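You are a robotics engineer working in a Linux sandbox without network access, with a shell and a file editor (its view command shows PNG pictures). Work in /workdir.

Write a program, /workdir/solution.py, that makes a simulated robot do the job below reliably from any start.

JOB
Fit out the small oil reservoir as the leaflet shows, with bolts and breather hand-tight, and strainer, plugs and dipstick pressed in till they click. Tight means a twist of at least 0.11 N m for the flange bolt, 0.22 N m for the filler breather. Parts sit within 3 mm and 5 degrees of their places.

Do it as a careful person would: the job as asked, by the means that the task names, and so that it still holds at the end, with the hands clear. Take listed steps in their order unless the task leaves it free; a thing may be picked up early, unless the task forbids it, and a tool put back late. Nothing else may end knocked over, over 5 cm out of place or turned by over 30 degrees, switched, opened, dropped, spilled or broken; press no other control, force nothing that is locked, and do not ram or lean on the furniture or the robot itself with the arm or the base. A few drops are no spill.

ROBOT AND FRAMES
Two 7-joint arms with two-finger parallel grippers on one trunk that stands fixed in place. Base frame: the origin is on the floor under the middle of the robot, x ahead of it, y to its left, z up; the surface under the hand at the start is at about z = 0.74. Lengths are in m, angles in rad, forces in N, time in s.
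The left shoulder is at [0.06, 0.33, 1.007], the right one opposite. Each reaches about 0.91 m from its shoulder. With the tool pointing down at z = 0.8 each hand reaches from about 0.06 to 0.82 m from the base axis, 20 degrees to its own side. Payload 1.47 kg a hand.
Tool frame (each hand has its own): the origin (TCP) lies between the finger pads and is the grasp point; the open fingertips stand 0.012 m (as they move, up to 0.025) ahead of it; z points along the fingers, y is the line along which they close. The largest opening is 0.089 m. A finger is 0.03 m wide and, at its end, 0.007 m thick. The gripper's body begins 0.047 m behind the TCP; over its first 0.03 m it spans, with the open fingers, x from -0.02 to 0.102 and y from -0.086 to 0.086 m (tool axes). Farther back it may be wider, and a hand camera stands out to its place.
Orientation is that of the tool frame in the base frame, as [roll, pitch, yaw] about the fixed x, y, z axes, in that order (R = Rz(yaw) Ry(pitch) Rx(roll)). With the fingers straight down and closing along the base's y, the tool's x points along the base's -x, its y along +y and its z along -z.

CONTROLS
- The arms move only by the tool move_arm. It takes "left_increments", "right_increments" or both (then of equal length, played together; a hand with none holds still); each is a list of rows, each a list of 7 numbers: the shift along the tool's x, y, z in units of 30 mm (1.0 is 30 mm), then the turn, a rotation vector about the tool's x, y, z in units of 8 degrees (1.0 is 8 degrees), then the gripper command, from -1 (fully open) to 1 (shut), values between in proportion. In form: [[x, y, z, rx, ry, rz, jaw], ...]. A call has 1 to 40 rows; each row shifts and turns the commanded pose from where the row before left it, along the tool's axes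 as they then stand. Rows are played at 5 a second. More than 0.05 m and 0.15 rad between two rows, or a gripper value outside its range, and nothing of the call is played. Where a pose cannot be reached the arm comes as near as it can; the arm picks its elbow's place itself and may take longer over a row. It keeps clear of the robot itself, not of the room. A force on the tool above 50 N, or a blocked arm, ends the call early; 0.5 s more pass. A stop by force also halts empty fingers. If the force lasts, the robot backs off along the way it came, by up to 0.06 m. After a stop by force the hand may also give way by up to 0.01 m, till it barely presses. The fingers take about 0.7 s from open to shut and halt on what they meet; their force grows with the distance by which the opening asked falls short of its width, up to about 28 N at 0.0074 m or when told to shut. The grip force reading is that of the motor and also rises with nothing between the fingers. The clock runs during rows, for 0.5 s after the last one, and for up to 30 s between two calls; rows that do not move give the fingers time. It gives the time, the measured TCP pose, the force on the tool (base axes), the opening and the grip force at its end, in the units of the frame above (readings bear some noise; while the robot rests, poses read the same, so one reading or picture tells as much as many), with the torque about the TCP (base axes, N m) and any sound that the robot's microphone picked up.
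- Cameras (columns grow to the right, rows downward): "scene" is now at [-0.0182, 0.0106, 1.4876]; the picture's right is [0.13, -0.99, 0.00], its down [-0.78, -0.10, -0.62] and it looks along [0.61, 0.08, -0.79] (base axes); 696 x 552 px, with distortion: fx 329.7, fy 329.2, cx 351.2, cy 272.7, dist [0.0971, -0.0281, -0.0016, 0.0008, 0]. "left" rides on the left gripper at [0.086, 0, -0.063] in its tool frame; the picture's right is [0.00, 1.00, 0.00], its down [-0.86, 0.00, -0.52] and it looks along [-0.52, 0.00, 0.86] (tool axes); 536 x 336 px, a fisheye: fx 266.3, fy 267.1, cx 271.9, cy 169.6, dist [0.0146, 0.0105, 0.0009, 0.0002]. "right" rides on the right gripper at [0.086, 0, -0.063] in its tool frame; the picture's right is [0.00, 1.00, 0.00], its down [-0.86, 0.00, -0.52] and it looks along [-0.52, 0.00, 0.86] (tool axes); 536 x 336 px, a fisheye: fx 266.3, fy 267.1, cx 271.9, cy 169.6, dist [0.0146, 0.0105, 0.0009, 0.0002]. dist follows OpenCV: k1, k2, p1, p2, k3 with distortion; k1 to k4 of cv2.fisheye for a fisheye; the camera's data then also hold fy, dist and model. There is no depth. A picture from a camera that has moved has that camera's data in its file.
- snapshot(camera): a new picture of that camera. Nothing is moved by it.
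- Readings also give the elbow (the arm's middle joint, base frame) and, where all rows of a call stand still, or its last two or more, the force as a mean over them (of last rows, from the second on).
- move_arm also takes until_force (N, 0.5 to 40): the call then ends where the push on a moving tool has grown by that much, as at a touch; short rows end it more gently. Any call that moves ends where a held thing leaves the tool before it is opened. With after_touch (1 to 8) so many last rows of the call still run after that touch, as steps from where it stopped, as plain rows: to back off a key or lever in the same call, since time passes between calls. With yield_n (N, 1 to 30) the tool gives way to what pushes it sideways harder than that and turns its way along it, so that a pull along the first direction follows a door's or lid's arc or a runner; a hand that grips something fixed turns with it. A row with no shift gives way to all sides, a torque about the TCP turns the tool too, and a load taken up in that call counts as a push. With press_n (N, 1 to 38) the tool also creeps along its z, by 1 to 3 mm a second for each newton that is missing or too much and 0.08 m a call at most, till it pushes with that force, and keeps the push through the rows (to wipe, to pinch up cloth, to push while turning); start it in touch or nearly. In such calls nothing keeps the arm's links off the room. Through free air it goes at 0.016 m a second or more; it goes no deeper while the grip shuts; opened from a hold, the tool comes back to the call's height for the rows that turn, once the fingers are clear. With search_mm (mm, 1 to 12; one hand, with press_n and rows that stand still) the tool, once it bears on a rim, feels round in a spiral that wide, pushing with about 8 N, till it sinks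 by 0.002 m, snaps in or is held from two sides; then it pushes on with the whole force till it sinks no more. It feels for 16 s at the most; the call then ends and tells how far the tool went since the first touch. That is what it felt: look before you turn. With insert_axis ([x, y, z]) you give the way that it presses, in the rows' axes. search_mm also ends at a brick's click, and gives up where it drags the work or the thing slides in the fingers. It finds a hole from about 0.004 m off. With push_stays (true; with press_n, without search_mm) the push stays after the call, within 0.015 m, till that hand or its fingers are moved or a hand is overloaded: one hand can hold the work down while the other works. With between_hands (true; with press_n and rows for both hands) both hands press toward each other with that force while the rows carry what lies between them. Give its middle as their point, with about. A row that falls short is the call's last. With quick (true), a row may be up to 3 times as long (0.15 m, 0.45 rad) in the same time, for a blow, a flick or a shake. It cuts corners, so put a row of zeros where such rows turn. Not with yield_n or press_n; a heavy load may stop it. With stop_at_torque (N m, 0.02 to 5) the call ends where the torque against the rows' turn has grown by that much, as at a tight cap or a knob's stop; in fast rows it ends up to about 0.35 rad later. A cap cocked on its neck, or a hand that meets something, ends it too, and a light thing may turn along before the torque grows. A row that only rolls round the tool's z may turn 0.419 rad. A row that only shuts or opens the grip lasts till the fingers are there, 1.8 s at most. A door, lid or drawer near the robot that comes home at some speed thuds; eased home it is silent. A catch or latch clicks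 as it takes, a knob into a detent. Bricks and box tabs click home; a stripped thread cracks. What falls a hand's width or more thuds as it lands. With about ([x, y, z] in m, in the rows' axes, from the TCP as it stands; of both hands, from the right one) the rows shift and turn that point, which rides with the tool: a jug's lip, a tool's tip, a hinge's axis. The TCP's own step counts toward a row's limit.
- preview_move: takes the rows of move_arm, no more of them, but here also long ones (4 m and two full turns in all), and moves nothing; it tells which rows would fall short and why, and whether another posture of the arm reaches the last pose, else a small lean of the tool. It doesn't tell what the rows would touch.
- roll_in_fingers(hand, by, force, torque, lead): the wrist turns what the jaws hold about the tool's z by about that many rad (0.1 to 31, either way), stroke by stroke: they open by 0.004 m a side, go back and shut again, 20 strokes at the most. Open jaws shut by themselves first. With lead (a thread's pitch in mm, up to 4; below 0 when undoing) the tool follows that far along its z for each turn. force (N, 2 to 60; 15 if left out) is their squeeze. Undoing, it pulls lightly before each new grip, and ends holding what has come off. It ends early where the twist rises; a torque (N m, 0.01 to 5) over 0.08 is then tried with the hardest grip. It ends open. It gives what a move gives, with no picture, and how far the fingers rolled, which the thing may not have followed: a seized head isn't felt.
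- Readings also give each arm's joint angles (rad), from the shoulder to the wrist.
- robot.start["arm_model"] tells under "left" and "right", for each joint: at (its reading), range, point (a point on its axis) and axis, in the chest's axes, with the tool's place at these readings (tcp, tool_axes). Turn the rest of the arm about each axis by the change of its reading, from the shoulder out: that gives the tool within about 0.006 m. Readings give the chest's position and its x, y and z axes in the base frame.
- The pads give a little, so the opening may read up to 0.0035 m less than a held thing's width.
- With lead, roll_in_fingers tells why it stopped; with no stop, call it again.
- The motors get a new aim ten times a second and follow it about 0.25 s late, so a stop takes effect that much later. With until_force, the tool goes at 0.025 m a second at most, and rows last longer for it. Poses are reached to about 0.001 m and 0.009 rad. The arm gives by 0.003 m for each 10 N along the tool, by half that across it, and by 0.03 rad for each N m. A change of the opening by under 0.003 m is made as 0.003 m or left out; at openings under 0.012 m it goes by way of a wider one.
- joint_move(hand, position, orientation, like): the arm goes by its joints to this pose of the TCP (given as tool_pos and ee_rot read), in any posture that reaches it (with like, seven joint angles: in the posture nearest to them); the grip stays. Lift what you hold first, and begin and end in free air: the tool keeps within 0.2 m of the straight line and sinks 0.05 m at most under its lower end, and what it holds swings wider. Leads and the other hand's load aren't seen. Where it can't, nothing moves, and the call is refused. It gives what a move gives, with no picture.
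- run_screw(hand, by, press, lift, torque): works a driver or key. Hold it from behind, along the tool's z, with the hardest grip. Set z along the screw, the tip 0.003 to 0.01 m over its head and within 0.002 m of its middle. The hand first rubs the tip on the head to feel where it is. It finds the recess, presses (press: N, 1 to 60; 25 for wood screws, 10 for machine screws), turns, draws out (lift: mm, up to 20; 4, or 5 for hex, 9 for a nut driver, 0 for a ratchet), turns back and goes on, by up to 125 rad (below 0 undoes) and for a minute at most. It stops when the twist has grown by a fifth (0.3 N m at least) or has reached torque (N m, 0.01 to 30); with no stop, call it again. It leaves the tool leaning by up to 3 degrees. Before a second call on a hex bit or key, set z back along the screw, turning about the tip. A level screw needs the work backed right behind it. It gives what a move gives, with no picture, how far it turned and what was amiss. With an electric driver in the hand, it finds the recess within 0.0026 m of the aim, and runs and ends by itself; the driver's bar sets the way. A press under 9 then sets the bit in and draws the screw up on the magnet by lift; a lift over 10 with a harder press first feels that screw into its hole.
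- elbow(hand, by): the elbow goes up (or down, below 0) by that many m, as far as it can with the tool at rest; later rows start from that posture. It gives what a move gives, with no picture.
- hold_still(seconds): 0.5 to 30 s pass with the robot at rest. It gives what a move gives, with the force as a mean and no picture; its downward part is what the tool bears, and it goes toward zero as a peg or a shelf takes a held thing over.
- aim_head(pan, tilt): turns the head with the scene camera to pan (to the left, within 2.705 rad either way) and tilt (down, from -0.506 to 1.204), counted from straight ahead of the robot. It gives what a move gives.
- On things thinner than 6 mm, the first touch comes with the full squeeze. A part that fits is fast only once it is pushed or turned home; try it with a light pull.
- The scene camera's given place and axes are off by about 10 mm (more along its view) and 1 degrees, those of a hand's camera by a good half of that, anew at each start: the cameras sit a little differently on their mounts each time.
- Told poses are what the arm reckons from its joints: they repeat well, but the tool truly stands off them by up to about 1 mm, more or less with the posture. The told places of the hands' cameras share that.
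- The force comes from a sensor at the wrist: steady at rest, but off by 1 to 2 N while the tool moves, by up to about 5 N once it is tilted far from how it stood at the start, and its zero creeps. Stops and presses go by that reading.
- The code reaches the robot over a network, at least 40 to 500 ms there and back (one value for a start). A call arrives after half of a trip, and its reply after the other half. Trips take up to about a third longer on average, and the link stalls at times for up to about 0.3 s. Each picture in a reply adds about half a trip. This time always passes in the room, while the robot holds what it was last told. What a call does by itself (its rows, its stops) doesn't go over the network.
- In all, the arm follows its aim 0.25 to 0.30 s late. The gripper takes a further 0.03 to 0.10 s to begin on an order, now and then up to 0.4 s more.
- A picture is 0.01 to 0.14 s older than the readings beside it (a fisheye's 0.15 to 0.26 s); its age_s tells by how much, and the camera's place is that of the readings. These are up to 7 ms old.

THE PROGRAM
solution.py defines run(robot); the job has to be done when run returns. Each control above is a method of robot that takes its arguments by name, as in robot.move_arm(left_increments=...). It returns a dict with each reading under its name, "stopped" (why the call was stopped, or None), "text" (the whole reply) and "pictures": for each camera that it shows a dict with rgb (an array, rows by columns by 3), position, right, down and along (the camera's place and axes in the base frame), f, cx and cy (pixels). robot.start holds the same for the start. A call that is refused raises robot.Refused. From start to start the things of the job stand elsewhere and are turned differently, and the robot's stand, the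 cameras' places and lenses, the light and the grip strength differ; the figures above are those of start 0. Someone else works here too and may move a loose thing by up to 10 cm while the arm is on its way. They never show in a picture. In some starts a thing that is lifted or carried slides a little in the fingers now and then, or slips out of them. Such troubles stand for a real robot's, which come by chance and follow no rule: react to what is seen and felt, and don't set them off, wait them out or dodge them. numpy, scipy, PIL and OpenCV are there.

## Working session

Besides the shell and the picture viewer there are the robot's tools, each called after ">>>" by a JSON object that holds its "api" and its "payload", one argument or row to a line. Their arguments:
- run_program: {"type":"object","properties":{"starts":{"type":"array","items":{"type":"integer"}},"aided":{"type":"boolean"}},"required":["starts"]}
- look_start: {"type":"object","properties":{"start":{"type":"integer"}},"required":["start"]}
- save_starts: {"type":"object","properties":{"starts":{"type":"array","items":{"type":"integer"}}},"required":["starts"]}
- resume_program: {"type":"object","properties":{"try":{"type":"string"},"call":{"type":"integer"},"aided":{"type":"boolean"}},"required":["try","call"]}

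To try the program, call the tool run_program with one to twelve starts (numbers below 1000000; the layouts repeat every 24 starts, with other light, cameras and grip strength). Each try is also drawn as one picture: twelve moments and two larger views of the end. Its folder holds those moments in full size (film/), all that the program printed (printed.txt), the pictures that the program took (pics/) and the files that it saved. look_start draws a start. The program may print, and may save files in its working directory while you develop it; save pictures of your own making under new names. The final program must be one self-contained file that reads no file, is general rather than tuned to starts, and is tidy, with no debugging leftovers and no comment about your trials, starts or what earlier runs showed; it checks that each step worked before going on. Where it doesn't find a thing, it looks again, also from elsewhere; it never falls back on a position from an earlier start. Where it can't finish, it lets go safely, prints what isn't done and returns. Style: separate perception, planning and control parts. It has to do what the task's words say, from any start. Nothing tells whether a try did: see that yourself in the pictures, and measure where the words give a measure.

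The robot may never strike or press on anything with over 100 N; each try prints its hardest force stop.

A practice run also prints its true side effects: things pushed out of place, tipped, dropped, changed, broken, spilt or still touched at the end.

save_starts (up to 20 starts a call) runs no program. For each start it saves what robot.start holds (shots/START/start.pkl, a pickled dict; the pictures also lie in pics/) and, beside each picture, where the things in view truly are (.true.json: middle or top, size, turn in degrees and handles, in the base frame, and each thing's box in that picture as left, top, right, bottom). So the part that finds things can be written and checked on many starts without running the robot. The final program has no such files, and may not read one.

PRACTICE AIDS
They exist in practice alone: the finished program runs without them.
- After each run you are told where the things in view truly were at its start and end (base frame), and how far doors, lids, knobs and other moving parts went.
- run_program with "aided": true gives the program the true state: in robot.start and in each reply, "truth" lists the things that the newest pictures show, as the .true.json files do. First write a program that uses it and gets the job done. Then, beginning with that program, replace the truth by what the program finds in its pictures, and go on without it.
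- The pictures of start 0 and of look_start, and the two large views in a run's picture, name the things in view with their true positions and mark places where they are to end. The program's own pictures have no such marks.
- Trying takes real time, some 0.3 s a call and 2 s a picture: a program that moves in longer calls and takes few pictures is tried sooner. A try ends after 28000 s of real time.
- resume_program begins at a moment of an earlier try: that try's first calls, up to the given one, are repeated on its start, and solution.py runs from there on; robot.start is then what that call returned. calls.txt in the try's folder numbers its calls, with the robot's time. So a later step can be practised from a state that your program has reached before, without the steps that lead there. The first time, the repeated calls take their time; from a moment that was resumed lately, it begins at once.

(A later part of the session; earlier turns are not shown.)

```bash
cd /workdir && cat dev/t64.py dev/t63.py dev/j_drop.py; cat src/b_shapes.py
```

```text
__name__='x'; exec(open('dev/t63.py').read())
for s,idx in zip(sys.argv[1::2],sys.argv[2::2]):
    for i,V,sc,T in sets(s):
        if str(i) not in idx.split(','): continue
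        chart=BenchMap(V,sc.tank.out(block(-82,82,-129,129,-6,-5).top)); z=sc.tank.at[2]-.005; screens=sc.solids()
        for name in sorted({NAMES[t['name']] for t in T}|{'bolt'}):
            t0=time.time(); kind=KINDS[name]; o=[]; C=np.array([t['centre'] for t in T if NAMES[t['name']]==name] or [[9,9,9]])
            for p in chart.spot_lumps(kind.radius,z+.008+kind.radius,[(Shape(TANK.solids),sc.tank),*screens],8):
                f=recognise(kind,V,Frame(p),z,screens,(0,.0055,.011)); e=np.linalg.norm(C-f.frame.at,axis=1).min()
                P=f.frame.out(kind.shape.surface); ov=np.any([sh.contains(fr.into(P+UP*.002)) for sh,fr in screens],0).mean()
                o.append('%s%d/%.2f/%.2f/%.2f'%('*%d:'%(e*1e3) if e<.012 else '',f.frame.tilt/DEG,f.colour,f.edges,ov))
            print(s,i,name,len(C),*o,'%.0fs'%(time.time()-t0),flush=True)
# parts on the reservoir's top
exec(open('dev/lib.py').read()); cv2.setNumThreads(1)
def sets(s):
    L=pickle.load(open('runs/044_start%s/log.pkl'%s,'rb')); I=[i for i,d in enumerate(L) if d['tag']=='top']
    for k in range(0,len(I),3):
        V=[mkview(L[i],L[i]['mount']) for i in I[k:k+3]]
        for v in V: v.bench_tint=v.d['bench_tint']
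        sc=scene_at(V[-1]); T={tuple(t['centre']):t for v in V[1:] for t in v.d['truth'] if t['centre'][2]>.872 and NAMES.get(t['name']) not in('gasket','cover','leaflet',None)}
        yield I[k],V,sc,list(T.values())
if __name__=='__main__':
  for s in sys.argv[1:]:
    for i,V,sc,T in sets(s):
        t0=time.time(); chart=BenchMap(V,sc.tank.out(block(-88,88,-135,135,-6,-5).top)); z=sc.tank.at[2]-.005
        P=np.array(chart.spot_lumps(BOLT.radius,z+.005,24))
        print(s,i,[(NAMES[t['name']],int(np.argmin(np.linalg.norm(P[:,:2]-t['centre'][:2],axis=1))),round(np.linalg.norm(P[:,:2]-t['centre'][:2],axis=1).min()*1e3)) for t in T],'%.1fs'%(time.time()-t0))

def run(robot):
    # drops each part over the reservoir, takes pictures of the top, and goes on with the next
    f=Fitter(robot); f.get_bearings(); sc=f.scene; rng=np.random.default_rng(int(sc.tank.at[0]*1e6))
    for seats in LEAFLET_STEPS[1:3]: f.do_step(seats)
    def put(hand,move,seat):
        up,across,down=plan_route(hand.arm,terrain_of(sc),hand.pose,raised(move.pose,seat.clear+.012),hand.cloud)
        over=np.flatnonzero((np.abs(sc.tank.into(across[:,:3])[:,:2])<[.088,.135]).all(1)); k=rng.choice(over)
        hand.glide(up); hand.glide(across[:k+1]); th=hand.let_go(); hand.open(.06); p=th.frame.at
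        hand.glide(raised(hand.pose,.05)); REC.tag='top'; f.survey(sc.tank.at,3,20*DEG); REC.tag=''
        T=[t for t in REC.log[-1]['truth'] if _NAMES.get(t['name'])==th.kind.name]
        print(th.kind.name,np.round(sc.tank.into(p)*1e3).tolist(),[(np.round(sc.tank.into(np.array(t['centre']))*1e3).tolist(),t.get('tilt')) for t in T if np.linalg.norm(t['centre']-sc.tank.at)<.24])
        sc.things.remove(th)
    f.put=put
    for seats in LEAFLET_STEPS[3:]+LEAFLET_STEPS[:1]:
        for seat in seats[:3]:
            for _ in range(3):
                n=len(sc.things)
                try: f.look_for([seat]); f.advance([seat])
                except Trouble as e: print(e); f.recover()
                if len(sc.things)<n: break
    f.recover()


# ======================================================================================
# The known shapes (their measures in mm)
# ======================================================================================

BOLT_HOLES = [(50.8, 46.8), (-50.8, -46.8), (50.8, -46.8), (-50.8, 46.8)]    # crosswise
DOWELS = [(55, 0), (-55, 0)]
BLUE_PORT, RED_PORT, DIPSTICK_PORT = (43.8, -103.8), (-43.8, -103.8), (0, 103.7)
BENCH_BELOW_FLANGE = 136 * MM

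# The reservoir's origin is the middle of its flange's face. It is bolted to the bench.
BENCH_TOP = block(-250, 440, -600, 600, -137, -136).top
FLANGE = block(-66, 66, -62, 62, -5, 0)
PORTS = [drum(14.2, -5, 7.3, *BLUE_PORT), drum(11.8, -5, 7.3, *RED_PORT), drum(10.5, -5, 10.4, *DIPSTICK_PORT)]
FEET_AT = grid([-77.5, 77.5], [-148, 148])
FEET = [solid for x, y in FEET_AT
        for solid in (block(x - 13, x + 13, y - 13, y + 13, -136, -132), drum(9, -132, -124, x, y))]
TANK = Shape(
    [FLANGE, *PORTS, *FEET, *(drum(3, 0, 13.4, *at) for at in DOWELS), block(-88, 88, -135, 135, -136, -5),
     block(-99, -88, -12, 12, -136, -105), block(-26, 26, 135, 148, -100, -35)],
    drawn=[],
    marks=[FLANGE.top, ring(42, 0), *(ring(5.1, 0, *at) for at in BOLT_HOLES), *(port.top for port in PORTS),
           ring(9.7, 7.3, *BLUE_PORT), ring(7.2, 7.3, *RED_PORT), ring(7.9, 10.4, *DIPSTICK_PORT),
           ring(20.3, -4.9, *BLUE_PORT), ring(17.9, -4.9, *RED_PORT)], step=3 * MM)


@dataclass(frozen=True, eq=False)
class Grip:
    """A stretch of a thing, along its axis, that the pads may close on."""
    middle: np.ndarray
    length: float
    width: float
    spins: tuple = ()       # the thing's turns, from the hand's heading, at which it fits the pads; none if round
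    give: float = 4 * MM    # by how much the jaws may shut beyond its width

    @property
    def widest(self):
        """Its width across the corners, if it is a hexagon."""
        return self.width * (1.155 if len(self.spins) == 6 else 1)


def stretch(z0, z1, width, spins=(), x=0):
    return Grip(np.array([x, 0, (z0 + z1) / 2]) * MM, (z1 - z0) * MM, width * MM, tuple(spins))


@dataclass(frozen=True, eq=False)
class Kind:
    """A sort of loose thing. Its origin is half way up its axis."""
    name: str
    shape: Shape
    tint: tuple                         # how its colour differs from the bench's, see View.tints
    painted: slice = field(default_factory=lambda: slice(None))     # the solids that have this colour
    period: float = 0                   # the turn about its axis after which it looks the same; 0 if round
    tilts: tuple = (0,)                 # of its axis, in the ways that it can rest
    lift: float = 0                     # how high it stands on its own support
    grips: tuple = ()                   # by which it is fitted
    low_grips: tuple = ()               # by which it is handed over when it does not stand upright

    @cached_property
    def half_height(self):
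        return -self.shape.corners[:, 2].min()

    @cached_property
    def paint(self):
        return np.vstack([solid.corners for solid in self.shape.solids[self.painted]])

    @cached_property
    def anchor(self):
        """The middle of its painted part."""
        return (self.paint.min(0) + self.paint.max(0)) / 2

    @cached_property
    def radius(self):
        """Of its painted part, round its axis."""
        return np.linalg.norm((self.paint - self.anchor)[:, :2], axis=1).max()

    @cached_property
    def swatches(self):
        """Points at which its colour is sure to show."""
        points = Shape(self.shape.solids[self.painted], step=self.shape.step).samples[0]
        return points + unit(self.anchor - points) * (2.5 * MM + 0.05 * self.radius)


def plate_holes(z):
    return [*(ring(5.5, z, *at) for at in BOLT_HOLES), *(ring(3.6, z, *at) for at in DOWELS)]


def plug(name, tint, shank, collar, knob):
    return Kind(name, Shape([drum(shank, -12, -2.3), drum(collar, -2.3, 0), drum(knob, 0, 12)]), tint,
                tilts=(0, 62 * DEG, 97.6 * DEG, np.pi),
                grips=(stretch(0, 12, 2 * knob),), low_grips=(stretch(-12, -2.3, 2 * shank),))


def leaflet_slice(z0, z1):
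    """A layer of the leaflet, which leans back on its prop."""
    return Solid(*(block(-210, 210, -96.5 + 0.504 * (z + 132.5), 96.5, z, z + 1).bottom for z in (z0, z1)))


STEEL = (-0.34, 0.09)
FLATS = np.arange(6) * 60 * DEG
STRAINER = Kind(
    "strainer", Shape([drum(21, -40, -22), drum(20.3, -22, 18), drum(21, 18, 23.5), hexagon(22, 23.5, 40)],
                      [ring(10, -40)], step=3 * MM),
    STEEL, period=60 * DEG, tilts=(0, 90 * DEG, np.pi),
    grips=(stretch(23.5, 40, 22, FLATS),), low_grips=(stretch(-19, 13, 42, FLATS),))
GASKET = Kind(
    "gasket", Shape([block(-66, 66, -62, 62, -1.5, 1.5)], [ring(42, 1.5), *plate_holes(1.5)], step=4 * MM),
    (0.26, 0.03), period=np.pi, lift=14 * MM,
    grips=tuple(stretch(-4, 3, 26.8, (-90 * DEG, 90 * DEG), x) for x in (-52.6, 52.6)))
COVER = Kind(
    "cover", Shape([block(-66, 66, -62, 62, -13, -10), drum(16.5, -10, 13)],
                   [ring(12, 13), ring(27, -9), *plate_holes(-10)], step=4 * MM),
    STEEL, slice(1), np.pi, grips=(stretch(-6, 13, 33),))
BOLT = Kind(
    "bolt", Shape([drum(3.3, -11.75, -8, top_radius=5), drum(5, -8, -0.25), drum(10.5, -0.25, 1.75),
                   hexagon(17, 1.75, 11.75)]),
    STEEL, slice(2, 4), 60 * DEG, (0, 61 * DEG, 101 * DEG, np.pi),
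    grips=(stretch(1.75, 11.75, 17, FLATS),), low_grips=(stretch(-9, -0.25, 10, FLATS),))
SCREEN = Kind(
    "screen", Shape([drum(10.3, -18, 10), drum(15.2, 10, 17)], [ring(10, 17)]),
    (0.6, -0.41), tilts=(0, 79 * DEG, np.pi), grips=(stretch(10, 17, 30.4),), low_grips=(stretch(-18, 6, 20.6),))
BREATHER = Kind(
    "breather", Shape([drum(24, -23, -2.3), hexagon(45.6, -2.3, 13), drum(21, 13, 19), drum(21, 19, 23, top_radius=18)],
                      [ring(14, 23), ring(18.5, -23)], step=3 * MM),
    STEEL, slice(1, 4), 60 * DEG, (0, 93 * DEG, np.pi),
    grips=(stretch(-2.3, 13, 45.6, FLATS),), low_grips=(stretch(-23, -6, 48, FLATS),))
BLUE_PLUG = plug("blue plug", (-1.35, 0.26), 9.2, 13.8, 12.2)
RED_PLUG = plug("red plug", (0.95, 1.1), 6.5, 11.3, 9.7)
DIPSTICK = Kind(
    "dipstick", Shape([drum(1.7, -56, 22), drum(7, 22, 32), drum(11, 32, 35), drum(8.5, 35, 41),
                       drum(12, 41, 54.5), drum(12, 54.5, 56, top_radius=10.7)]),
    (0.93, -0.9), slice(2, 6), tilts=(0, 84.5 * DEG), lift=12 * MM,
    grips=(stretch(44, 55, 24),), low_grips=(stretch(22, 32, 15),))
STAND = Kind("dipstick stand", Shape([drum(29, -50, -40), drum(10.5, -40, 50)], step=3 * MM), STEEL, slice(1))
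HOLDER = Kind("holder", Shape([block(-90, 90, -46, 46, -11, 11)],
                              [*(ring(6, 11, x, -22) for x in (-66, -22, 22, 66)), ring(8.3, 11, -44, 24),
                               ring(10.8, 11, 22, 24)], step=5 * MM), (0.085, -0.012), period=2 * np.pi)
REST = Kind("gasket rest", Shape([block(-72, 72, 26, 40, -7, 7), block(-72, 72, -40, -26, -7, 7),
                                  block(-9, 9, -26, 26, -7, -2)]), HOLDER.tint)
LEAFLET = Kind("leaflet", Shape([block(-210, 210, -95, -50, -132.5, -132), *map(leaflet_slice, *np.add.outer(
    [0, 26.5], np.arange(-132.5, 132, 26.5)))], drawn=[], step=10 * MM, marks=[np.array(
        [[-210, -96.5, -132.5], [210, -96.5, -132.5], [210, 37, 132.5], [-210, 37, 132.5]]) * MM]),
    STEEL, slice(1), 2 * np.pi)


@dataclass(frozen=True, eq=False)
class Seat:
    """Where a part goes, in the reservoir's axes. Heights are those of the part over its home."""
    kind: Kind
    home: np.ndarray
    bears: float            # at this height it first bears, once it has found its way in
    clear: float            # at this height it is clear of everything beneath it
    max_lean: float         # of the hand that brings it
    well: float = 0         # how far the fingers may dip below the flange's face
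    keyed: bool = False     # it goes on square with the flange
    on_cover: bool = False
    clicks: bool = False
    tight: float = 0        # the twist (N m) that it has to be screwed to
    lead: float = 0         # of its thread, for each turn

    def height(self, turned):
        """How high the part stands once it has been screwed in by this angle."""
        return self.bears - self.lead * turned / (2 * np.pi)


def seat(kind, x, y, z, bears, clear, max_lean, well=0, **fastening):
    return Seat(kind, np.array([x, y, z]) * MM, bears * MM, clear * MM, max_lean * DEG, well * MM, **fastening)


LEAFLET_STEPS = [
    [seat(STRAINER, 0, 0, -44, 4, 98, 12, well=24, clicks=True)],
    [seat(GASKET, 0, 0, 1.5, 4, 14, 6, well=8, keyed=True)],
    [seat(COVER, 0, 0, 16, 0, 11, 25, keyed=True)],
    [seat(BOLT, *hole, 6, 4.5, 12, 30, on_cover=True, tight=0.11, lead=1.5 * MM) for hole in BOLT_HOLES],
    [seat(SCREEN, 0, 0, 19, 0, 28, 35, on_cover=True)],
    [seat(BREATHER, 0, 0, 40, 4, 20, 30, on_cover=True, tight=0.22, lead=2 * MM)],
    [seat(BLUE_PLUG, *BLUE_PORT, 10, 9, 9.5, 20, clicks=True), seat(RED_PLUG, *RED_PORT, 10, 9, 9.5, 20, clicks=True)],
    [seat(DIPSTICK, *DIPSTICK_PORT, -22, 1, 89, 45, clicks=True)]]

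# The gripper, in its tool frame.
OPENING = 88.7 * MM
CAMERA_AT = np.array([0.086, 0.0, -0.063])
CAMERA_DIP = 31.2 * DEG


def fingertip(gap):
    """How far the fingertips stand ahead of the TCP at this opening."""
    return np.sqrt(0.055 ** 2 - (gap / 2 - 0.0089) ** 2) - 0.02984


@lru_cache(maxsize=None)
def fingers(gap_mm):
    """The fingers and their linkage, as the hand's camera sees them."""
    inner, tip, outer = gap_mm / 2, fingertip(gap_mm * MM) / MM, 51 + 0.4 * gap_mm
    pieces = [(15, inner, inner + 7.5, tip - 10, tip), (15, inner, inner + 13, tip - 32, tip - 10),
              (17, inner, inner + 26, -47, tip - 32), (9, inner, outer, -75, tip - 52)]
    return Shape([block(-x, x, *sorted((side * y0, side * y1)), z0, z1)
                  for x, y0, y1, z0, z1 in pieces for side in (-1, 1)], step=0.1)


def skin(solids, step):
    """Points all over the faces of these blocks."""
    points = []
    for solid in solids:
        low, high = solid.corners.min(0), solid.corners.max(0)
        cloud = grid(*(span(a, b, step) for a, b in zip(low, high)))
        points.append(cloud[(np.isclose(cloud, low) | np.isclose(cloud, high)).any(1)])
    return np.vstack(points)


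def palm(z, half_x, half_y, squareness):
    """A cross-section of the gripper's body: a rectangle with rounded corners."""
    rays = level(np.arange(24) * 15 * DEG) * [half_x, half_y, 0]
    return (rays / np.linalg.norm(rays[:, :2] / [half_x, half_y], squareness, axis=1)[:, None] + [0, 0, z]) * MM


# The palm and wrist, the box on the palm's back, and the camera on its bracket.
HAND_BODY = np.vstack([
    palm(-47, 13, 26, 5), *(palm(z, *size, 5) for z, *size in np.linspace([-47, 26, 52], [-152, 37, 47], 9)),
    *(palm(z, 50, 50, 2) for z in span(-300, -165, 20)),
    skin([block(-56, -30, -17, 17, -117, -78), block(64, 105, -14, 14, -100, -55), block(35, 64, -6, 6, -130, -88)], 14 * MM)])


@lru_cache(maxsize=None)
def hand_cloud(gap_mm):
    pieces = fingers(gap_mm).solids
    return np.vstack([skin(pieces[:4], 7.5 * MM), skin(pieces[4:], 14 * MM), HAND_BODY])
```

```bash
cd /workdir && cat src/f_grasping.py
```

```text
def terrain_of(scene, *leaving_out, wary=False):
    """The known things as terrain. A wary one also allows for anything that has not been found."""
    obstacles = scene.solids(*leaving_out)
    if wary:
        obstacles.append((UNSEEN_PARTS, scene.tank))
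    if not scene.all(LEAFLET)[0].known:
        obstacles.append((UNSEEN_LEAFLET, scene.tank))
    return Terrain(scene.tank, obstacles)


@dataclass
class Grasp:
    """How a hand holds a part."""
    kind: Kind
    grip: Grip
    held: Frame             # the part in tool axes
    taken: tuple = (0, 0)   # the lean and roll of the hand as it took the part

    @property
    def lean(self):
        """The lean of the hand at which the part stands upright."""
        return np.arctan2(self.held.axis[0], -self.held.axis[2])

    @property
    def spin(self):
        """The upright part's turn from the hand's heading."""
        return bearing(tool_axes([0, 0, 0, 0, self.lean, 0]) @ self.held.axes[:, 0])

    @property
    def load(self):
        corners = self.kind.shape.corners[::3] if self.kind.radius < 0.05 else skin(self.kind.shape.solids, 0.01)
        return self.held.out(corners)

    def cloud(self, slack):
        """The hand, both shut on the part and opened by `slack`."""
        return np.vstack([hand_cloud(round((self.grip.width + slack) / MM)),
                          skin(fingers(round(self.grip.width / MM)).solids[:2], 7.5 * MM)])

    def poses(self, point, headings):
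        """The tool poses that hold the part upright at this point."""
        return poses_holding(self.held.at, point, np.atleast_1d(headings), self.lean)


@lru_cache(maxsize=None)
def placements(kind, grip, degrees):
    """Rows of x, z (tool axes) and cost: where on the pads the grip's middle may lie, for this lean of the part."""
    tip, axis = fingertip(grip.width), np.array([np.sin(degrees * DEG), -np.cos(degrees * DEG)])
    spots = grid(span(-0.018, 0.018, 1 * MM), tip - span(-0.003, 0.021, 0.5 * MM))

    def inside_pad(along, across):
        points = spots[:, None] + along[:, None] * axis + across[:, None] * [-axis[1], axis[0]]
        return np.minimum(15 * MM - np.abs(points[..., 0]), tip - points[..., 1])

    along = span(-grip.length / 2, grip.length / 2, 0.25 * MM)
    contact = (inside_pad(along, 0 * along) > 1 * MM).mean(1) * grip.length
    usable = contact > min(0.45 * grip.length, 7 * MM) + (0.008 if grip.length > 0.03 else 0)
    for solid in kind.shape.solids if not grip.middle[0] else ():
        low, high = solid.bottom[0, 2] - grip.middle[2], solid.top[0, 2] - grip.middle[2]
        proud = np.linalg.norm(solid.corners[:, :2], axis=1).max() ** 2 - (grip.width / 2) ** 2
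        if proud > 1e-6 and not low < 0 < high:
            along, across = grid(span(low, high, 2 * MM), span(-1, 1, 0.25) * np.sqrt(proud)).T
            usable &= inside_pad(along, across).max(1) < -1.5 * MM
    ends = (np.array([-1, 1]) * kind.half_height - grip.middle[2]) * axis[1]
    usable &= spots[:, 1] + ends.min() - kind.radius * abs(axis[0]) * bool(kind.low_grips) > -0.040
    patch = grid(span(-grip.length / 2, grip.length / 2, 0.5 * MM), span(-1, 1, 0.25) * min(grip.width / 4, 7 * MM))
    costs = 1.5 * (inside_pad(*patch.T) < 1 * MM).mean(1) + 25 * np.abs(spots[:, 0]) + 5 * (tip - spots[:, 1])
    rows, chosen = np.c_[spots, costs][usable], []
    columns = np.round(rows[:, 0] / (3 * MM))
    for column in np.unique(columns):
        same = rows[columns == column]
        same = same[np.argsort(same[:, 2])]
        depths = np.unique(same[same[:, 1] >= same[0, 1], 1])       # from the best one to the shallowest
        chosen += [same[same[:, 1] == z][0] for z in np.unique(depths[np.linspace(0, len(depths) - 1, 4).astype(int)])]
    return np.reshape(chosen, (-1, 3))


def cheapest_first(costs, rest_of, batch=150):
    """Yield (cost, index) by rising cost; `rest_of` gives for some indices the part of it that is slow to work out."""
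    order, waiting = np.argsort(costs), []
    for first in range(0, len(order), batch):
        some = order[first:first + batch]
        waiting = sorted([*waiting, *zip(costs[some] + rest_of(some), some)])
        bound = costs[order[first + batch]] if first + batch < len(order) else np.inf
        while waiting and waiting[0][0] < bound:
            yield waiting.pop(0)


@dataclass
class Move:
    """A pose of one arm at which it takes or leaves a part."""
    arm: Arm
    pose: np.ndarray
    grasp: Grasp
    cost: float
    slack: float = 10 * MM      # by how much the jaws stand wider than the part


HEADINGS = np.arange(24) * 15 * DEG
LEANS = [0, 5, -5, 10, -10, 15, -15, 20, -20, 25, -25, 30, -30, 37, 45, 52, 60]     # degrees


def attitudes(frame, grip):
    """The headings from which a resting thing can be gripped, each with the thing's tilt toward it
    and the angle by which the pads miss its flats."""
    if np.sin(frame.tilt) > 0.1:
        return [(bearing(frame.axis), frame.tilt, 0), (bearing(frame.axis) + np.pi, -frame.tilt, 0)]
    if not grip.spins:
        return [(heading, frame.tilt, 0) for heading in HEADINGS]
    misses = np.array([0, -12, 12, -24, 24]) * DEG if grip.widest > grip.width else [0]
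    return [(frame.yaw - spin + miss, frame.tilt, abs(miss)) for spin in grip.spins for miss in misses]


def bad_luck(thing, heading):
    """The cost of trying a heading again that has failed."""
    return sum(abs(wrap(heading - failed)) < 20 * DEG for failed in thing.failed)


def picks(arm, terrain, thing, grips, max_lean=np.inf):
    """Yield the ways of taking the thing where it rests, the cheapest first.

    `max_lean` bounds the lean that the hand will need to hold it upright.
    """
    frame, options = thing.frame, []
    for index, grip in enumerate(grips):
        for heading, tilt, miss in attitudes(frame, grip):
            toll, extra = (0.5 + miss, grip.widest - grip.width) if miss else (0, 0)
            toll += bad_luck(thing, heading)
            options += [(x, 0, z, heading, lean * DEG, toll + cost + abs(lean) * DEG + 0.4 * (slack < 0.02), slack + extra, index)
                        for lean in LEANS if abs(lean * DEG + tilt) <= max_lean
                        for x, z, cost in placements(thing.kind, grip, round(lean + tilt / DEG)) for slack in (0.02, 0.009)]
    if not options:
        return
    options = np.array(options)
    middles = frame.out(np.array([grip.middle for grip in grips]))
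    poses = poses_holding(options[:, :3], middles[options[:, 7].astype(int)], options[:, 3], options[:, 4])
    rise = 0.1 if thing.kind is DIPSTICK else 0.05

    def rest_of(some):
        costs = np.zeros(len(some))
        for slack in np.unique(options[some, 6]):
            same = options[some, 6] == slack
            costs[same] = rate(arm, terrain, poses[some[same]], Grasp(thing.kind, grips[0], frame).cloud(slack), rise)
        return costs

    for cost, i in cheapest_first(options[:, 5], rest_of):
        grasp = Grasp(thing.kind, grips[int(options[i, 7])], tool_frame(poses[i]).inverse() @ frame, poses[i, 4:])
        yield Move(arm, poses[i], grasp, cost, options[i, 6])


def free_grasps(kind, max_lean):
    """Every way of holding a part by its fitting grip, with its cost, the cheapest first."""
    grip, grasps = kind.grips[0], []
    for lean in (lean for lean in LEANS if abs(lean) * DEG <= max_lean):
        axes = tool_axes([0, 0, 0, 0, lean * DEG, 0]).T
        grasps += [(cost + abs(lean) * DEG, Grasp(kind, grip, Frame(np.array([x, 0, z]) - axes @ grip.middle, axes)))
                   for x, z, cost in placements(kind, grip, lean)]
    return sorted(grasps, key=lambda pair: pair[0])


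def rate_seat(arm, terrain, tank, seat, grasp, headings):
    """The poses that hold the part home on its seat with these headings, and their costs."""
    poses = grasp.poses(tank.out(seat.home), headings)
    return poses, rate(arm, terrain, poses, grasp.cloud(0.011), seat.clear + 0.012, seat.well)


def plan_put(arm, terrain, tank, seat, grasp, swing=0):
    """The best way, if there is one, of putting the held part on its seat, coming with this swing of the hand."""
    if abs(grasp.lean) > seat.max_lean + 3 * DEG:
        return None
    headings = tank.yaw - grasp.spin + np.array([0, np.pi]) if seat.keyed else HEADINGS
    poses, costs = rate_seat(arm, terrain, tank, seat, grasp, headings)
    best = np.argmin(costs + 0.08 * np.abs(arm.swing(poses) - swing))
    return Move(arm, poses[best], grasp, costs[best] + abs(grasp.lean)) if np.isfinite(costs[best]) else None


def best_put(arm, terrain, tank, seat):
    """The best way of putting a part on its seat, with the grasp left free."""
    best = None
    for cost, grasp in free_grasps(seat.kind, seat.max_lean):
        if best and cost > best.cost - 0.3:
            break
        put = plan_put(arm, terrain, tank, replace(seat, keyed=False), grasp)
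        if put and (best is None or cost + put.cost < best.cost):
            best = replace(put, cost=cost + put.cost)
    return best


def free_spots(scene, terrain, kind, arm, near):
    """Seats on the bare bench, each with its cost: well inside the edge, handy for this arm and near this point."""
    cells = np.argwhere(np.ones(Terrain.CELLS)[::8, ::8]) * 8
    points = np.c_[Terrain.CORNER + cells * Terrain.CELL, np.full(len(cells), scene.z + kind.half_height)]
    room = ndimage.distance_transform_edt(terrain.layers[Terrain.TIGHT] < scene.z + 3 * MM)[tuple(cells.T)] * Terrain.CELL
    inset, spots = terrain.inset(points), []
    costs = (np.abs(arm.distance(points) - 0.45) + np.linalg.norm(points - near, axis=1)
             + 6 * np.maximum(kind.radius + 0.07 - room, 0) + 5 * np.maximum(0.2 - inset, 0))
    costs[(room < kind.radius + 0.025) | (inset < kind.radius + 0.05)] = np.inf
    while len(spots) < 6 and np.isfinite(costs.min()):
        best = points[costs.argmin()]
        spots.append((costs.min(), Seat(kind, scene.tank.into(best), 0, 0.01, 62 * DEG)))
        costs[np.linalg.norm(points - best, axis=1) < 0.05] = np.inf
    return spots


def plan_set_down(arm, scene, terrain, grasp, near):
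    """A pose at which the held part meets a free spot of the bench: upright, or else as it was taken.

    The heading is left to chance, so that a part does not end up in the same awkward way twice.
    """
    attitude = (grasp.lean, 0) if grasp.grip in grasp.kind.grips else grasp.taken
    cloud, best = np.vstack([grasp.cloud(0.011), grasp.load]), (np.inf, None)
    for toll, spot in free_spots(scene, terrain, grasp.kind, arm, near):
        poses = poses_holding(grasp.held.at, scene.tank.out(spot.home), HEADINGS, *attitude)
        poses[:, 2] += scene.z - clouds_at(poses, cloud)[..., 2].min(1)
        costs = toll + rate(arm, terrain, poses, cloud, well=4 * MM) + CHANCE.uniform(0, 0.4, len(poses))
        if costs.min() < best[0]:
            best = costs.min(), poses[costs.argmin()]
    return best[1]


@dataclass
class Handover:
    """The poses at which one hand passes a part to the other."""
    giving: np.ndarray
    taking: np.ndarray
    grasp: Grasp        # of the taking hand
    cost: float


def taking_pose(part, grasp, heading):
    """The tool pose with this heading that has this grasp on the part."""
    tilt = np.arctan2(part.axis @ level(heading), part.axis[2])
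    return poses_holding(grasp.held.at, part.at, [heading], [wrap(grasp.lean - tilt)])[0]


def plan_handover(pick, put, terrain):
    """Where the hand that picks a part can offer it for the other one to get the grasp with which it is put."""
    giver, given, taker, taken, best = pick.arm, pick.grasp, put.arm, put.grasp, None
    offer = grid(span(0.34, 0.58, 0.06), span(-0.3, 0.3, 0.1), terrain.bench + np.array([0.08, 0.12, 0.17, 0.22, 0.28]),
                 np.array([-110, -90, -70, 70, 90, 110]) * DEG, span(-90, 90, 15) * DEG)
    tolls = (5 * (offer[:, 2] - terrain.bench) + 8 * np.maximum(0.18 - terrain.inset(offer[:, :3]), 0)
             + np.linalg.norm(offer[:, :2] - pick.pose[:2], axis=1) + 1.2 * np.abs(offer[:, 1])
             + 1.0 * (terrain.height(offer[:, :3], Terrain.WIDE) > terrain.bench + 0.08))
    for about in (0, np.pi):
        nominal = taking_pose(tool_frame(np.zeros(6)) @ given.held, taken, about)
        mine, theirs = clouds_at(np.zeros((1, 6)), given.cloud(0.02))[0], clouds_at(nominal[None], taken.cloud(0.02))[0]
        if min(KDTree(mine[a]).query(theirs[b])[0].min() - gap for a, b, gap in (
                (slice(None), slice(None), 2.5 * MM), (slice(None), taken.cloud(0.02)[:, 2] < -0.03, 0.015),
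                (given.cloud(0.02)[:, 2] < -0.03, slice(None), 0.015))) < 0:
            continue
        giving = poses_holding(given.held.at, offer[:, :3], offer[:, 3], offer[:, 4])
        leans = wrap(nominal[4] + np.cos(about) * offer[:, 4])
        taking = poses_holding(taken.held.at, offer[:, :3], offer[:, 3] + about, leans)
        apart = (backed(giving, 0.2) - backed(taking, 0.2))[:, 1] * giver.side
        costs = tolls + 0.3 * (offer[:, 4] ** 2 + leans ** 2)
        usable = np.flatnonzero((apart > 0.2) & (np.abs(leans) < 100 * DEG))

        def rest_of(some):
            total = 0
            for arm, poses, grasp in ((giver, giving[usable[some]], given), (taker, taking[usable[some]], taken)):
                for at in (poses, backed(poses, APPROACH)):
                    blocked = terrain.rise_needed(at, np.vstack([grasp.cloud(0.02), grasp.load])) > 0
                    total = total + np.where(blocked, np.inf, rate(arm, terrain, at, np.zeros((1, 3)), 0.03) / 2)
            return total

        for cost, i in islice(cheapest_first(costs[usable], rest_of, 60), 1):
            if best is None or cost < best.cost:
                best = Handover(giving[usable[i]], taking[usable[i]], taken, cost)
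    return best


@dataclass
class Plan:
    """One trip of a part: to its seat, or to a spot on the bench from where it can get there."""
    pick: Move
    handover: Handover = None
    put: Move = None
    seat: Seat = None

    @property
    def cost(self):
        """A handover counts for more with a large part, which would roll far if it fell from up there."""
        handing = self.handover.cost + (self.pick.grasp.kind.radius / 0.01) ** 2 if self.handover else 0
        return self.pick.cost + handing + self.put.cost


def plan_carry(arms, terrain, tank, thing, seat, grips):
    """The cheapest way of taking a part to the seat in one hand, by one of these grips."""
    best, puts = None, {}
    for arm in arms:
        for pick in picks(arm, terrain, thing, grips, seat.max_lean):
            if best and pick.cost > best.cost - 0.3:
                break
            grasp = pick.grasp
            key = (arm, *np.round([*grasp.held.at / MM, grasp.lean / DEG, seat.keyed * grasp.spin / DEG]))
            if key not in puts:
                puts[key] = plan_put(arm, terrain, tank, seat, grasp, arm.swing(pick.pose))
                if puts[key] and (best is None or pick.cost + puts[key].cost < best.cost):
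                    best = Plan(pick, None, puts[key], seat)
    return best


def plan_turn_over(giver, terrain, thing, put, seat):
    """The cheapest way of handing a part that is not upright to the arm of `put`."""
    for pick in islice(picks(giver, terrain, thing, thing.kind.low_grips), 40):
        handover = plan_handover(pick, put, terrain)
        if handover:
            return Plan(pick, handover, put, seat)
    return None


def rate_grabs(arm, terrain, thing, gap, tries):
    """Rate rows of heading, lean, roll, and the x and depth of the part on pads that stand this far apart.

    Returns the tool poses, the widths that the jaws will shut on, how much is amiss with each, and their costs.
    """
    kind, tip, (headings, leans, rolls, x, depth) = thing.kind, fingertip(gap), tries.T
    poses = poses_holding(np.c_[x, 0 * x, tip - depth], thing.frame.out(kind.anchor), headings, leans, rolls)
    axes = tool_axes(poses)
    points = np.float32(thing.frame.out(kind.shape.surface) - poses[:, None, :3]) @ np.float32(axes)

    def inside_pad(points):
        return np.minimum(15 * MM - np.abs(points[..., 0]), tip - points[..., 2])

    standouts = np.where(inside_pad(points) > -1 * MM, np.multiply.outer([-1, 1], points[..., 1]), -1)
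    met = np.float32(standouts > standouts.max(2, keepdims=True) - 0.5 * MM)
    touches = (met[:, :, None] @ points)[:, :, 0] / met.sum(2, keepdims=True)
    poses = shifted(poses, axes[..., 1] * touches[..., 1].mean(0)[:, None])
    widths, hold = touches[1, :, 1] - touches[0, :, 1], inside_pad(touches).min(0)
    skew = np.arccos(unit(touches[1] - touches[0])[:, 1].clip(-1, 1))
    hand, beyond = clouds_at(poses, hand_cloud(round(gap / MM))), arm.overreach(poses)
    hits, near = ((hand[..., 2] < terrain.height(hand, layer)).sum(1) for layer in (Terrain.TIGHT, Terrain.SNUG))
    amiss = np.maximum([hits / 4, (2.5 * MM - hold) / MM, (widths + 5 * MM - gap) / MM, (8 * MM - widths) / MM,
                        (skew - 25 * DEG) / (5 * DEG), (beyond + 8 * MM) / (4 * MM), (-0.04 - points[..., 2].min(1)) / 0.005,
                        (np.abs(arm.swing(poses)) - arm.MAX_SWING) / (5 * DEG)], 0).sum(0)
    costs = (np.abs(leans) + 2 * np.abs(rolls) + 25 * np.abs(x) + 3 * skew + 150 * np.maximum(8 * MM - hold, 0)
             + 0.03 * near + 20 * np.maximum(beyond + 0.03, 0) + bad_luck(thing, headings))
    return poses, widths, amiss, costs


def home_in(low, high, judge):
    """Draw rows at random between these bounds, then ever closer round the best ones so far.

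    `judge` tells how much is amiss with each row, and its cost. Returns the flawless rows, the cheapest first.
    """
    tries = CHANCE.uniform(low, high, (3000, len(low)))
    for spread in 0.1 * 0.8 ** np.arange(12):
        amiss, costs = judge(tries)
        order = np.argsort(2 * amiss + (amiss > 0) + costs)[:100]
        best, scatter = tries[order], CHANCE.normal(0, spread * (high - low), (1000, len(low)))
        tries = np.vstack([best, np.clip(best.repeat(10, 0) + scatter, low, high)])
    return best[amiss[order] == 0]


def can_reach(arm, terrain, pose, gap):
    """Whether the hand, opened this far, can come straight down to this pose."""
    way_in = np.array([raised(pose, height) for height in (0, 0.015, 0.03, 0.05)])
    return np.isfinite(rate(arm, terrain, way_in, hand_cloud(round(gap / MM)), 0)).all()


def plan_shift(arms, terrain, thing):
    """A plain grab, from any side, of a part that rests awkwardly: to move it to where there is room."""
    kind, frame, gap, moves = thing.kind, thing.frame, 2 * thing.kind.radius + 8 * MM, []
    low, high = np.array([[-180, -40, -55, -14, -6], [180, 70, 55, 14, 18]]) * [DEG, DEG, DEG, MM, MM]
    for arm in arms if gap < OPENING else ():
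        for row in home_in(low, high, lambda tries: rate_grabs(arm, terrain, thing, gap, tries)[2:]):
            (pose,), (width,), _, (cost,) = rate_grabs(arm, terrain, thing, gap, row[None])
            if can_reach(arm, terrain, pose, gap):
                grip = Grip(frame.into(pose[:3]), 0, width, give=width - 3 * MM)
                moves.append(Move(arm, pose, Grasp(kind, grip, tool_frame(pose).inverse() @ frame, pose[4:]), cost, gap - width))
                break
    return Plan(min(moves, key=lambda move: move.cost)) if moves else None


@dataclass
class Rake:
    """A level pull with the shut fingertips, from a pose at which they bear on the back of a part."""
    arm: Arm
    pose: np.ndarray
    pull: np.ndarray
    cost: float


def rate_rakes(arm, terrain, thing, tries):
    """Rate rows of heading, lean, roll, the pull's bearing and length, and the angle behind the part's top at which it starts.

    Returns the tool poses at the start, the pulls, how much is amiss with each, and their costs.
    """
    body, (headings, leans, rolls, ways, lengths, behind) = thing.frame.out(thing.kind.shape.corners), tries.T
    tips, pulls = grid([-15 * MM, 15 * MM], [-7 * MM, 7 * MM], [fingertip(0)]), level(ways) * lengths[:, None]
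    lowest = np.exp(-tool_axes(np.c_[0 * pulls, tries[:, :3]])[:, 2] @ tips.T / (2 * MM))
    back = (UP * np.cos(behind)[:, None] - level(ways) * np.sin(behind)[:, None]) * np.ptp(body[:, 2]) / 2
    poses = poses_holding(lowest @ tips / lowest.sum(1, keepdims=True), thing.frame.at + back, headings, leans, rolls)
    hand, part = (np.concatenate([points + share * np.float32(pulls[:, None]) for share in shares], 1) for points, shares in
                  ((clouds_at(raised(poses, -2 * MM), hand_cloud(0)), (0, 0.5, 1)), (body[::4] + UP * 3 * MM, (0.3, 0.6, 1))))
    hits, near, blocked = ((points[..., 2] < terrain.height(points, layer)).sum(1)
                           for points, layer in ((hand, Terrain.TIGHT), (hand, Terrain.SNUG), (part, Terrain.TIGHT)))
    beyond = np.maximum(arm.overreach(poses), arm.overreach(shifted(poses, pulls)))
    amiss = np.maximum([hits / 8, blocked / 4, (beyond + 8 * MM) / (4 * MM),
                        (np.abs(arm.swing(poses)) - arm.MAX_SWING) / (5 * DEG)], 0).sum(0)
    around = (thing.frame.at + pulls)[:, None] + np.vstack([ring(radius, 0, count=16) for radius in (25, 45, 65, 85)])
    costs = (0.3 * np.abs(leans) + 0.3 * np.abs(rolls) + 0.01 * near - behind + 2 * arm.distance(thing.frame.at + pulls)
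             + 60 * (terrain.height(around, Terrain.WIDE) - terrain.bench).mean(1))
    return poses, pulls, amiss, costs


def plan_rake(arms, terrain, thing):
    """A pull that brings a part which the fingers cannot get round to where there is more room."""
    low, high = np.array([[-180, -40, -55, -200, 15, 0], [180, 70, 55, 200, 70, 80]]) * [DEG, DEG, DEG, DEG, MM, DEG]
    rakes = []
    for arm in arms:
        for row in home_in(low, high, lambda tries: rate_rakes(arm, terrain, thing, tries)[2:]):
            (pose,), (pull,), _, (cost,) = rate_rakes(arm, terrain, thing, row[None])
            if all(can_reach(arm, terrain, shifted(pose, share * pull), 0) for share in span(0, 1, 0.125)):
                rakes.append(Rake(arm, pose, pull, cost))
                break
    return min(rakes, key=lambda rake: rake.cost, default=None)


def pairings(arms, scene, seats):
    """Loose parts, each with one of these seats and the arm that is handiest for both; the best first."""
    things = [thing for thing in scene.things if thing.known and not thing.seat and thing.kind in [s.kind for s in seats]]

    def effort(arm, thing, seat):
        reaches = np.array([arm.distance(thing.frame.at), arm.distance(scene.tank.out(seat.home))])
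        return (reaches / 0.7) ** 6 @ [1, thing.frame.tilt < 6 * DEG] + 1000 * (thing.kind is not seat.kind)

    efforts = np.array([effort(arm, thing, seat) for thing in things for seat in seats for arm in arms])
    efforts = efforts.reshape(len(things), len(seats), len(arms))
    pairs = [(things[i].setbacks, efforts[i, j].min(), i, j) for i, j in zip(*linear_sum_assignment(efforts.min(2)))]
    return [(things[i], seats[j], arms[efforts[i, j].argmin()]) for *_, i, j in sorted(pairs) if things[i].kind is seats[j].kind]


def plan_trip(arms, scene, thing, seat):
    """The next trip that brings the part nearer to its seat, if there is one."""
    terrain, kind, upright = terrain_of(scene, thing), thing.kind, thing.frame.tilt < 6 * DEG

    def puts_on(target):
        return sorted(filter(None, (best_put(arm, terrain, scene.tank, target) for arm in arms)), key=lambda put: put.cost)

    def trips_to(target, ends, grips):
        plans = [plan_carry(arms, terrain, scene.tank, thing, target, grips)]
        plans += [plan_turn_over(giver, terrain, thing, put, target)
                  for put in ends for giver in arms if giver is not put.arm and not upright]
        return [plan for plan in plans if plan]

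    puts = puts_on(seat)
    if not puts:
        return None
    rated = [(plan.cost, plan) for plan in trips_to(seat, puts, kind.grips)]
    for toll, spot in free_spots(scene, terrain, kind, puts[0].arm, thing.frame.at):
        to_beat = min((cost for cost, _ in rated), default=np.inf) - DETOUR
        if to_beat < puts[0].cost + 1.5:
            break
        stops = puts_on(replace(spot, max_lean=seat.max_lean))
        toll += min((stop.cost + put.cost for stop in stops for put in puts if put.arm is stop.arm), default=np.inf)
        if toll < to_beat:
            grips = kind.grips if upright else kind.grips + kind.low_grips
            rated += [(DETOUR + toll + plan.cost, plan) for plan in trips_to(spot, stops, grips)]
    best = min(rated, key=lambda pair: pair[0], default=(0, None))[1]
    if best is None or len(thing.failed) > 2:
        return plan_shift(arms, terrain, thing) or best
    return best


@dataclass
class Strokes:
    """How an arm screws a part in: with this grasp, from the highest heading down to the lowest, again and again."""
    arm: Arm
    grasp: Grasp
    highest: float
    lowest: float
    cost: float


def plan_strokes(arm, terrain, tank, seat):
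    """The grasp and the range of headings with which this arm best screws the part in, if it can."""
    headings, best = arm.outward(tank.out(seat.home)) + span(-150, 150, 15) * DEG, None
    for cost, grasp in free_grasps(seat.kind, seat.max_lean):
        if best and cost > best.cost - 0.3:
            break
        costs = rate_seat(arm, terrain, tank, replace(seat, clear=0.02), grasp, headings)[1]
        for first, last in ((a, b) for a in range(len(costs)) for b in range(a + 6, len(costs))):
            total = cost + abs(grasp.lean) + costs[first:last + 1].max() + 6 / (last - first)
            if np.isfinite(total) and (best is None or total < best.cost):
                best = Strokes(arm, grasp, headings[last], headings[first], total)
    return best


def plan_tap(arm, terrain, points):
    """The best way of bringing the shut fingertips down on one of these points, if there is one."""
    index, headings, leans = grid(np.arange(len(points)), HEADINGS, np.array([0, 12, 24]) * DEG).T
    local = np.c_[-15 * MM * (leans > 0), 0 * leans, np.full(len(leans), fingertip(0))]
    poses = poses_holding(local, points[index.astype(int)], headings, leans)
    costs = rate(arm, terrain, poses, hand_cloud(0), well=8 * MM) + 3 * leans
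    return Move(arm, poses[costs.argmin()], None, costs.min()) if np.isfinite(costs.min()) else None
```

```bash
cd /workdir && cat src/g_control.py; cat dev/ed.py dev/build.sh
```

```text
# ======================================================================================
# Control
# ======================================================================================

class Hand:
    """One arm with its gripper, wrist sensor and camera."""

    def __init__(self, link, name):
        self.link, self.name, self.arm = link, name, Arm(name, link.reading)
        self.jaw = -1.0
        self.mount = np.zeros(6)        # the camera's mounting error
        self.bench_tint = (0, 0)        # the bench's colour to this camera
        self.tank = None                # where this hand finds the reservoir
        self.thing = self.grasp = None  # what it holds, and how
        self.home = np.r_[self.arm.shoulder[:2] + [0.2, 0.22 * self.arm.side], 1.1, self.arm.side * 48 * DEG, 0, 0]

    def read(self, key):
        return np.array(self.link.reading[f"{self.name}_{key}"])

    @property
    def tool(self):
        return Frame(self.read("tool_pos"), Rotation.from_euler("xyz", self.read("ee_rot")).as_matrix())

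    @property
    def gap(self):
        return float(self.read("finger_gap"))

    @property
    def pose(self):
        """The tool's pose, its heading counted the way round that the wrist has really turned."""
        pose = pose_of(self.tool)
        swing, wrist = self.arm.swing(pose), -self.arm.sense * self.read("joint angles")[6]
        if abs(swing) > 100 * DEG and abs(wrist) > 1:
            swing = wrist + wrap(swing - wrist)
        pose[3] = self.arm.outward(pose) + swing
        return pose

    @property
    def parked(self):
        return self.miss(self.home) < 0.01

    @property
    def cloud(self):
        hand = hand_cloud(round(self.gap / MM))
        return np.vstack([hand, self.grasp.load]) if self.thing else hand

    def play(self, rows, **options):
        """Play rows of shifts (m) and turns (rad) in tool axes."""
        rows = [[*(row[:3] / 0.03).tolist(), *(row[3:] / (8 * DEG)).tolist(), self.jaw] for row in np.array(rows, float)]
        for first in range(0, len(rows), 40):
            reply = self.link.call("move_arm", **{f"{self.name}_increments": rows[first:first + 40]}, **options)
            if reply["stopped"]:
                break
        if self.thing and self.gap < 1.5 * MM:
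            raise Trouble(f"the {self.let_go().kind.name} has slipped out of the fingers")
        return reply

    def follow(self, poses, step=0.045, swing=0.14, **options):
        """Go through these poses, starting and ending gently, by at most `step` and `swing` a row."""
        poses = np.vstack([self.pose, poses])
        poses[:, 3] = np.unwrap(poses[:, 3])
        change = np.diff(poses, axis=0)
        effort = np.r_[0, np.cumsum(1e-9 + np.maximum(np.linalg.norm(change[:, :3], axis=1) / step,
                                                      np.linalg.norm(change[:, 3:], axis=1) / swing))]
        pace = np.ones(int(np.ceil(effort[-1] + 0.5)))
        if len(pace) > 2:
            pace = np.r_[0.35, 0.75, pace[2:], 0.75, 0.35]
        marks = np.cumsum(pace) * effort[-1] / pace.sum()
        frames = [self.tool, *map(tool_frame, np.array([np.interp(marks, effort, column) for column in poses.T]).T)]
        steps = [a.inverse() @ b for a, b in zip(frames, frames[1:])]
        return self.play([*(np.r_[s.at, rotvec_of(s.axes)] for s in steps), np.zeros(6)], **options)

    def miss(self, pose):
        """How far the fingers are from where this pose puts them."""
        probes = np.array([[0, 0, 0.02], [0.03, 0, 0.02]])
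        return np.linalg.norm(self.tool.out(probes) - tool_frame(pose).out(probes), axis=1).max()

    def glide(self, poses, **options):
        """Follow the poses through free air, and make sure of arriving."""
        poses = np.atleast_2d(poses)
        if self.thing:
            options = {"step": 0.03, "swing": 0.12, **options}
        reply = self.follow(poses, **options)
        if reply["stopped"] or self.miss(poses[-1]) > 8 * MM:
            raise Trouble(f"the {self.name} arm did not get there: {reply['stopped'] or 'it fell short'}")

    def settle(self, pose):
        for _ in range(3):
            if self.miss(pose) < 0.8 * MM:
                break
            self.glide(pose)

    def travel(self, goal, terrain):
        """Rise, cross over the terrain and come down at the goal, warily where things stand close to it."""
        up, across, down = plan_route(self.arm, terrain, self.pose, goal, self.cloud)
        if np.ptp(up[:, 2]) > 2 * MM:
            self.glide(up, **{"step": 0.01} if len(up) > 2 else {})
        self.glide(across)
        if np.ptp(down[:, 2]) > 1 * MM:
            self.glide(down[1:], step=5 * MM, until_force=6)

    def let_go(self):
        """Take the held thing to be left where it is now, and return it."""
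        thing, self.thing = self.thing, None
        thing.frame = self.tool @ self.grasp.held
        return thing

    def open(self, gap):
        self.jaw = float(np.clip(1 - 2 * gap / OPENING, -1, 1))
        return self.play([np.zeros(6)])

    def shut(self):
        self.jaw = 1.0
        return self.play([np.zeros(6)])

    def grip(self, grip):
        """Shut the jaws. Tells whether what they hold is as wide as this grip."""
        self.shut()
        return grip.width - grip.give < self.gap < grip.widest + 1.5 * MM

    def touch(self, pose, force=3):
        """Go slowly toward this pose until something bears. Tells whether it did."""
        return bool(self.follow([pose], step=3 * MM, until_force=force)["stopped"])

    def push_down(self, force, rows, **options):
        down = (self.tool.axes.T @ -UP).tolist()
        self.play([np.zeros(6)] * rows, press_n=force, insert_axis=down, **options)

    def ease_off(self):
        self.push_down(2, 8, yield_n=1)

    def feel_in(self):
        """Feel round for the hole that the held part has missed."""
        self.push_down(8, 3, search_mm=4)
        self.ease_off()

    def press_home(self):
        """Push down harder and harder, giving way sideways, until something clicks."""
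        for force in (15, 22, 28, 33, 38):
            if not self.link.clicked:
                self.push_down(force, 8, yield_n=1)
        self.ease_off()

    def swivel(self, point, angle, lead=0, pace=0.14, **options):
        """Turn about the plumb line through this point, rising by `lead` for each turn."""
        count, tool = int(abs(angle) / pace) + 1, self.tool
        step = Frame(point + UP * lead * angle / count / (2 * np.pi), about_z(angle / count)) @ Frame(-point)
        step = tool.inverse() @ step @ tool
        return self.play([np.r_[step.at, rotvec_of(step.axes)]] * count + [np.zeros(6)], **options)

    def twist(self, point):
        """The torque on the tool about the plumb line through this point."""
        return (self.read("torque") + np.cross(self.tool.at - point, self.read("wrist_force")))[2]

    def unwind(self, pose):
        """Go by the joints to this pose in free air, with the elbow up and the wrist unwound."""
        orientation = Rotation.from_matrix(tool_axes(pose)).as_euler("xyz")
        self.link.call("joint_move", hand=self.name, position=pose[:3].tolist(), orientation=orientation.tolist(),
                       like=self.arm.solve(pose[None])[0][0].tolist())

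    def look(self):
        picture = self.link.call("snapshot", camera=self.name)["pictures"][self.name]
        return View(picture, self.tool, self.gap, self.mount, self.bench_tint)


class Link:
    """The robot, with its latest readings."""

    def __init__(self, robot):
        self.robot, self.reading = robot, robot.start
        self.clicked = False        # whether a click has been heard since this was last cleared

    def call(self, control, **arguments):
        try:
            reply = getattr(self.robot, control)(**arguments)
        except self.robot.Refused as refusal:
            raise Trouble(f"{control} was refused: {refusal}") from refusal
        self.clicked |= any(word in str(reply.get("heard")) for word in ("snap", "click"))
        if "clock" in reply:
            self.reading = reply
        return reply

def sub(p,a,b):
    s=open(p).read(); assert s.count(a)==1,(p,a,s.count(a)); open(p,'w').write(s.replace(a,b))
def cut(p,a,z,b):
    s=open(p).read(); assert s.count(a)==1,(p,a,s.count(a)); i=s.index(a); j=s.index(z,i+1) if z else len(s); open(p,'w').write(s[:i]+b+s[j:])
A,B,C,D,E_,F,G,H=['/workdir/src/'+n+'.py' for n in 'a_geometry b_shapes c_perception d_finding e_planning f_grasping g_control h_job'.split()]
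R='/workdir/dev/rec.py'
#!/bin/bash
# build.sh [extra file] ; "final" leaves the recorder and the notes out
cd /workdir
if [ "$1" = final ]; then cat src/*.py | grep -v '^ *note(' > solution.py
elif [ -n "$1" ]; then cat src/*.py $1 dev/rec.py > solution.py
else cat src/*.py dev/rec.py > solution.py; fi
python3 -c "import ast;ast.parse(open('/workdir/solution.py').read())"; wc -l solution.py
```

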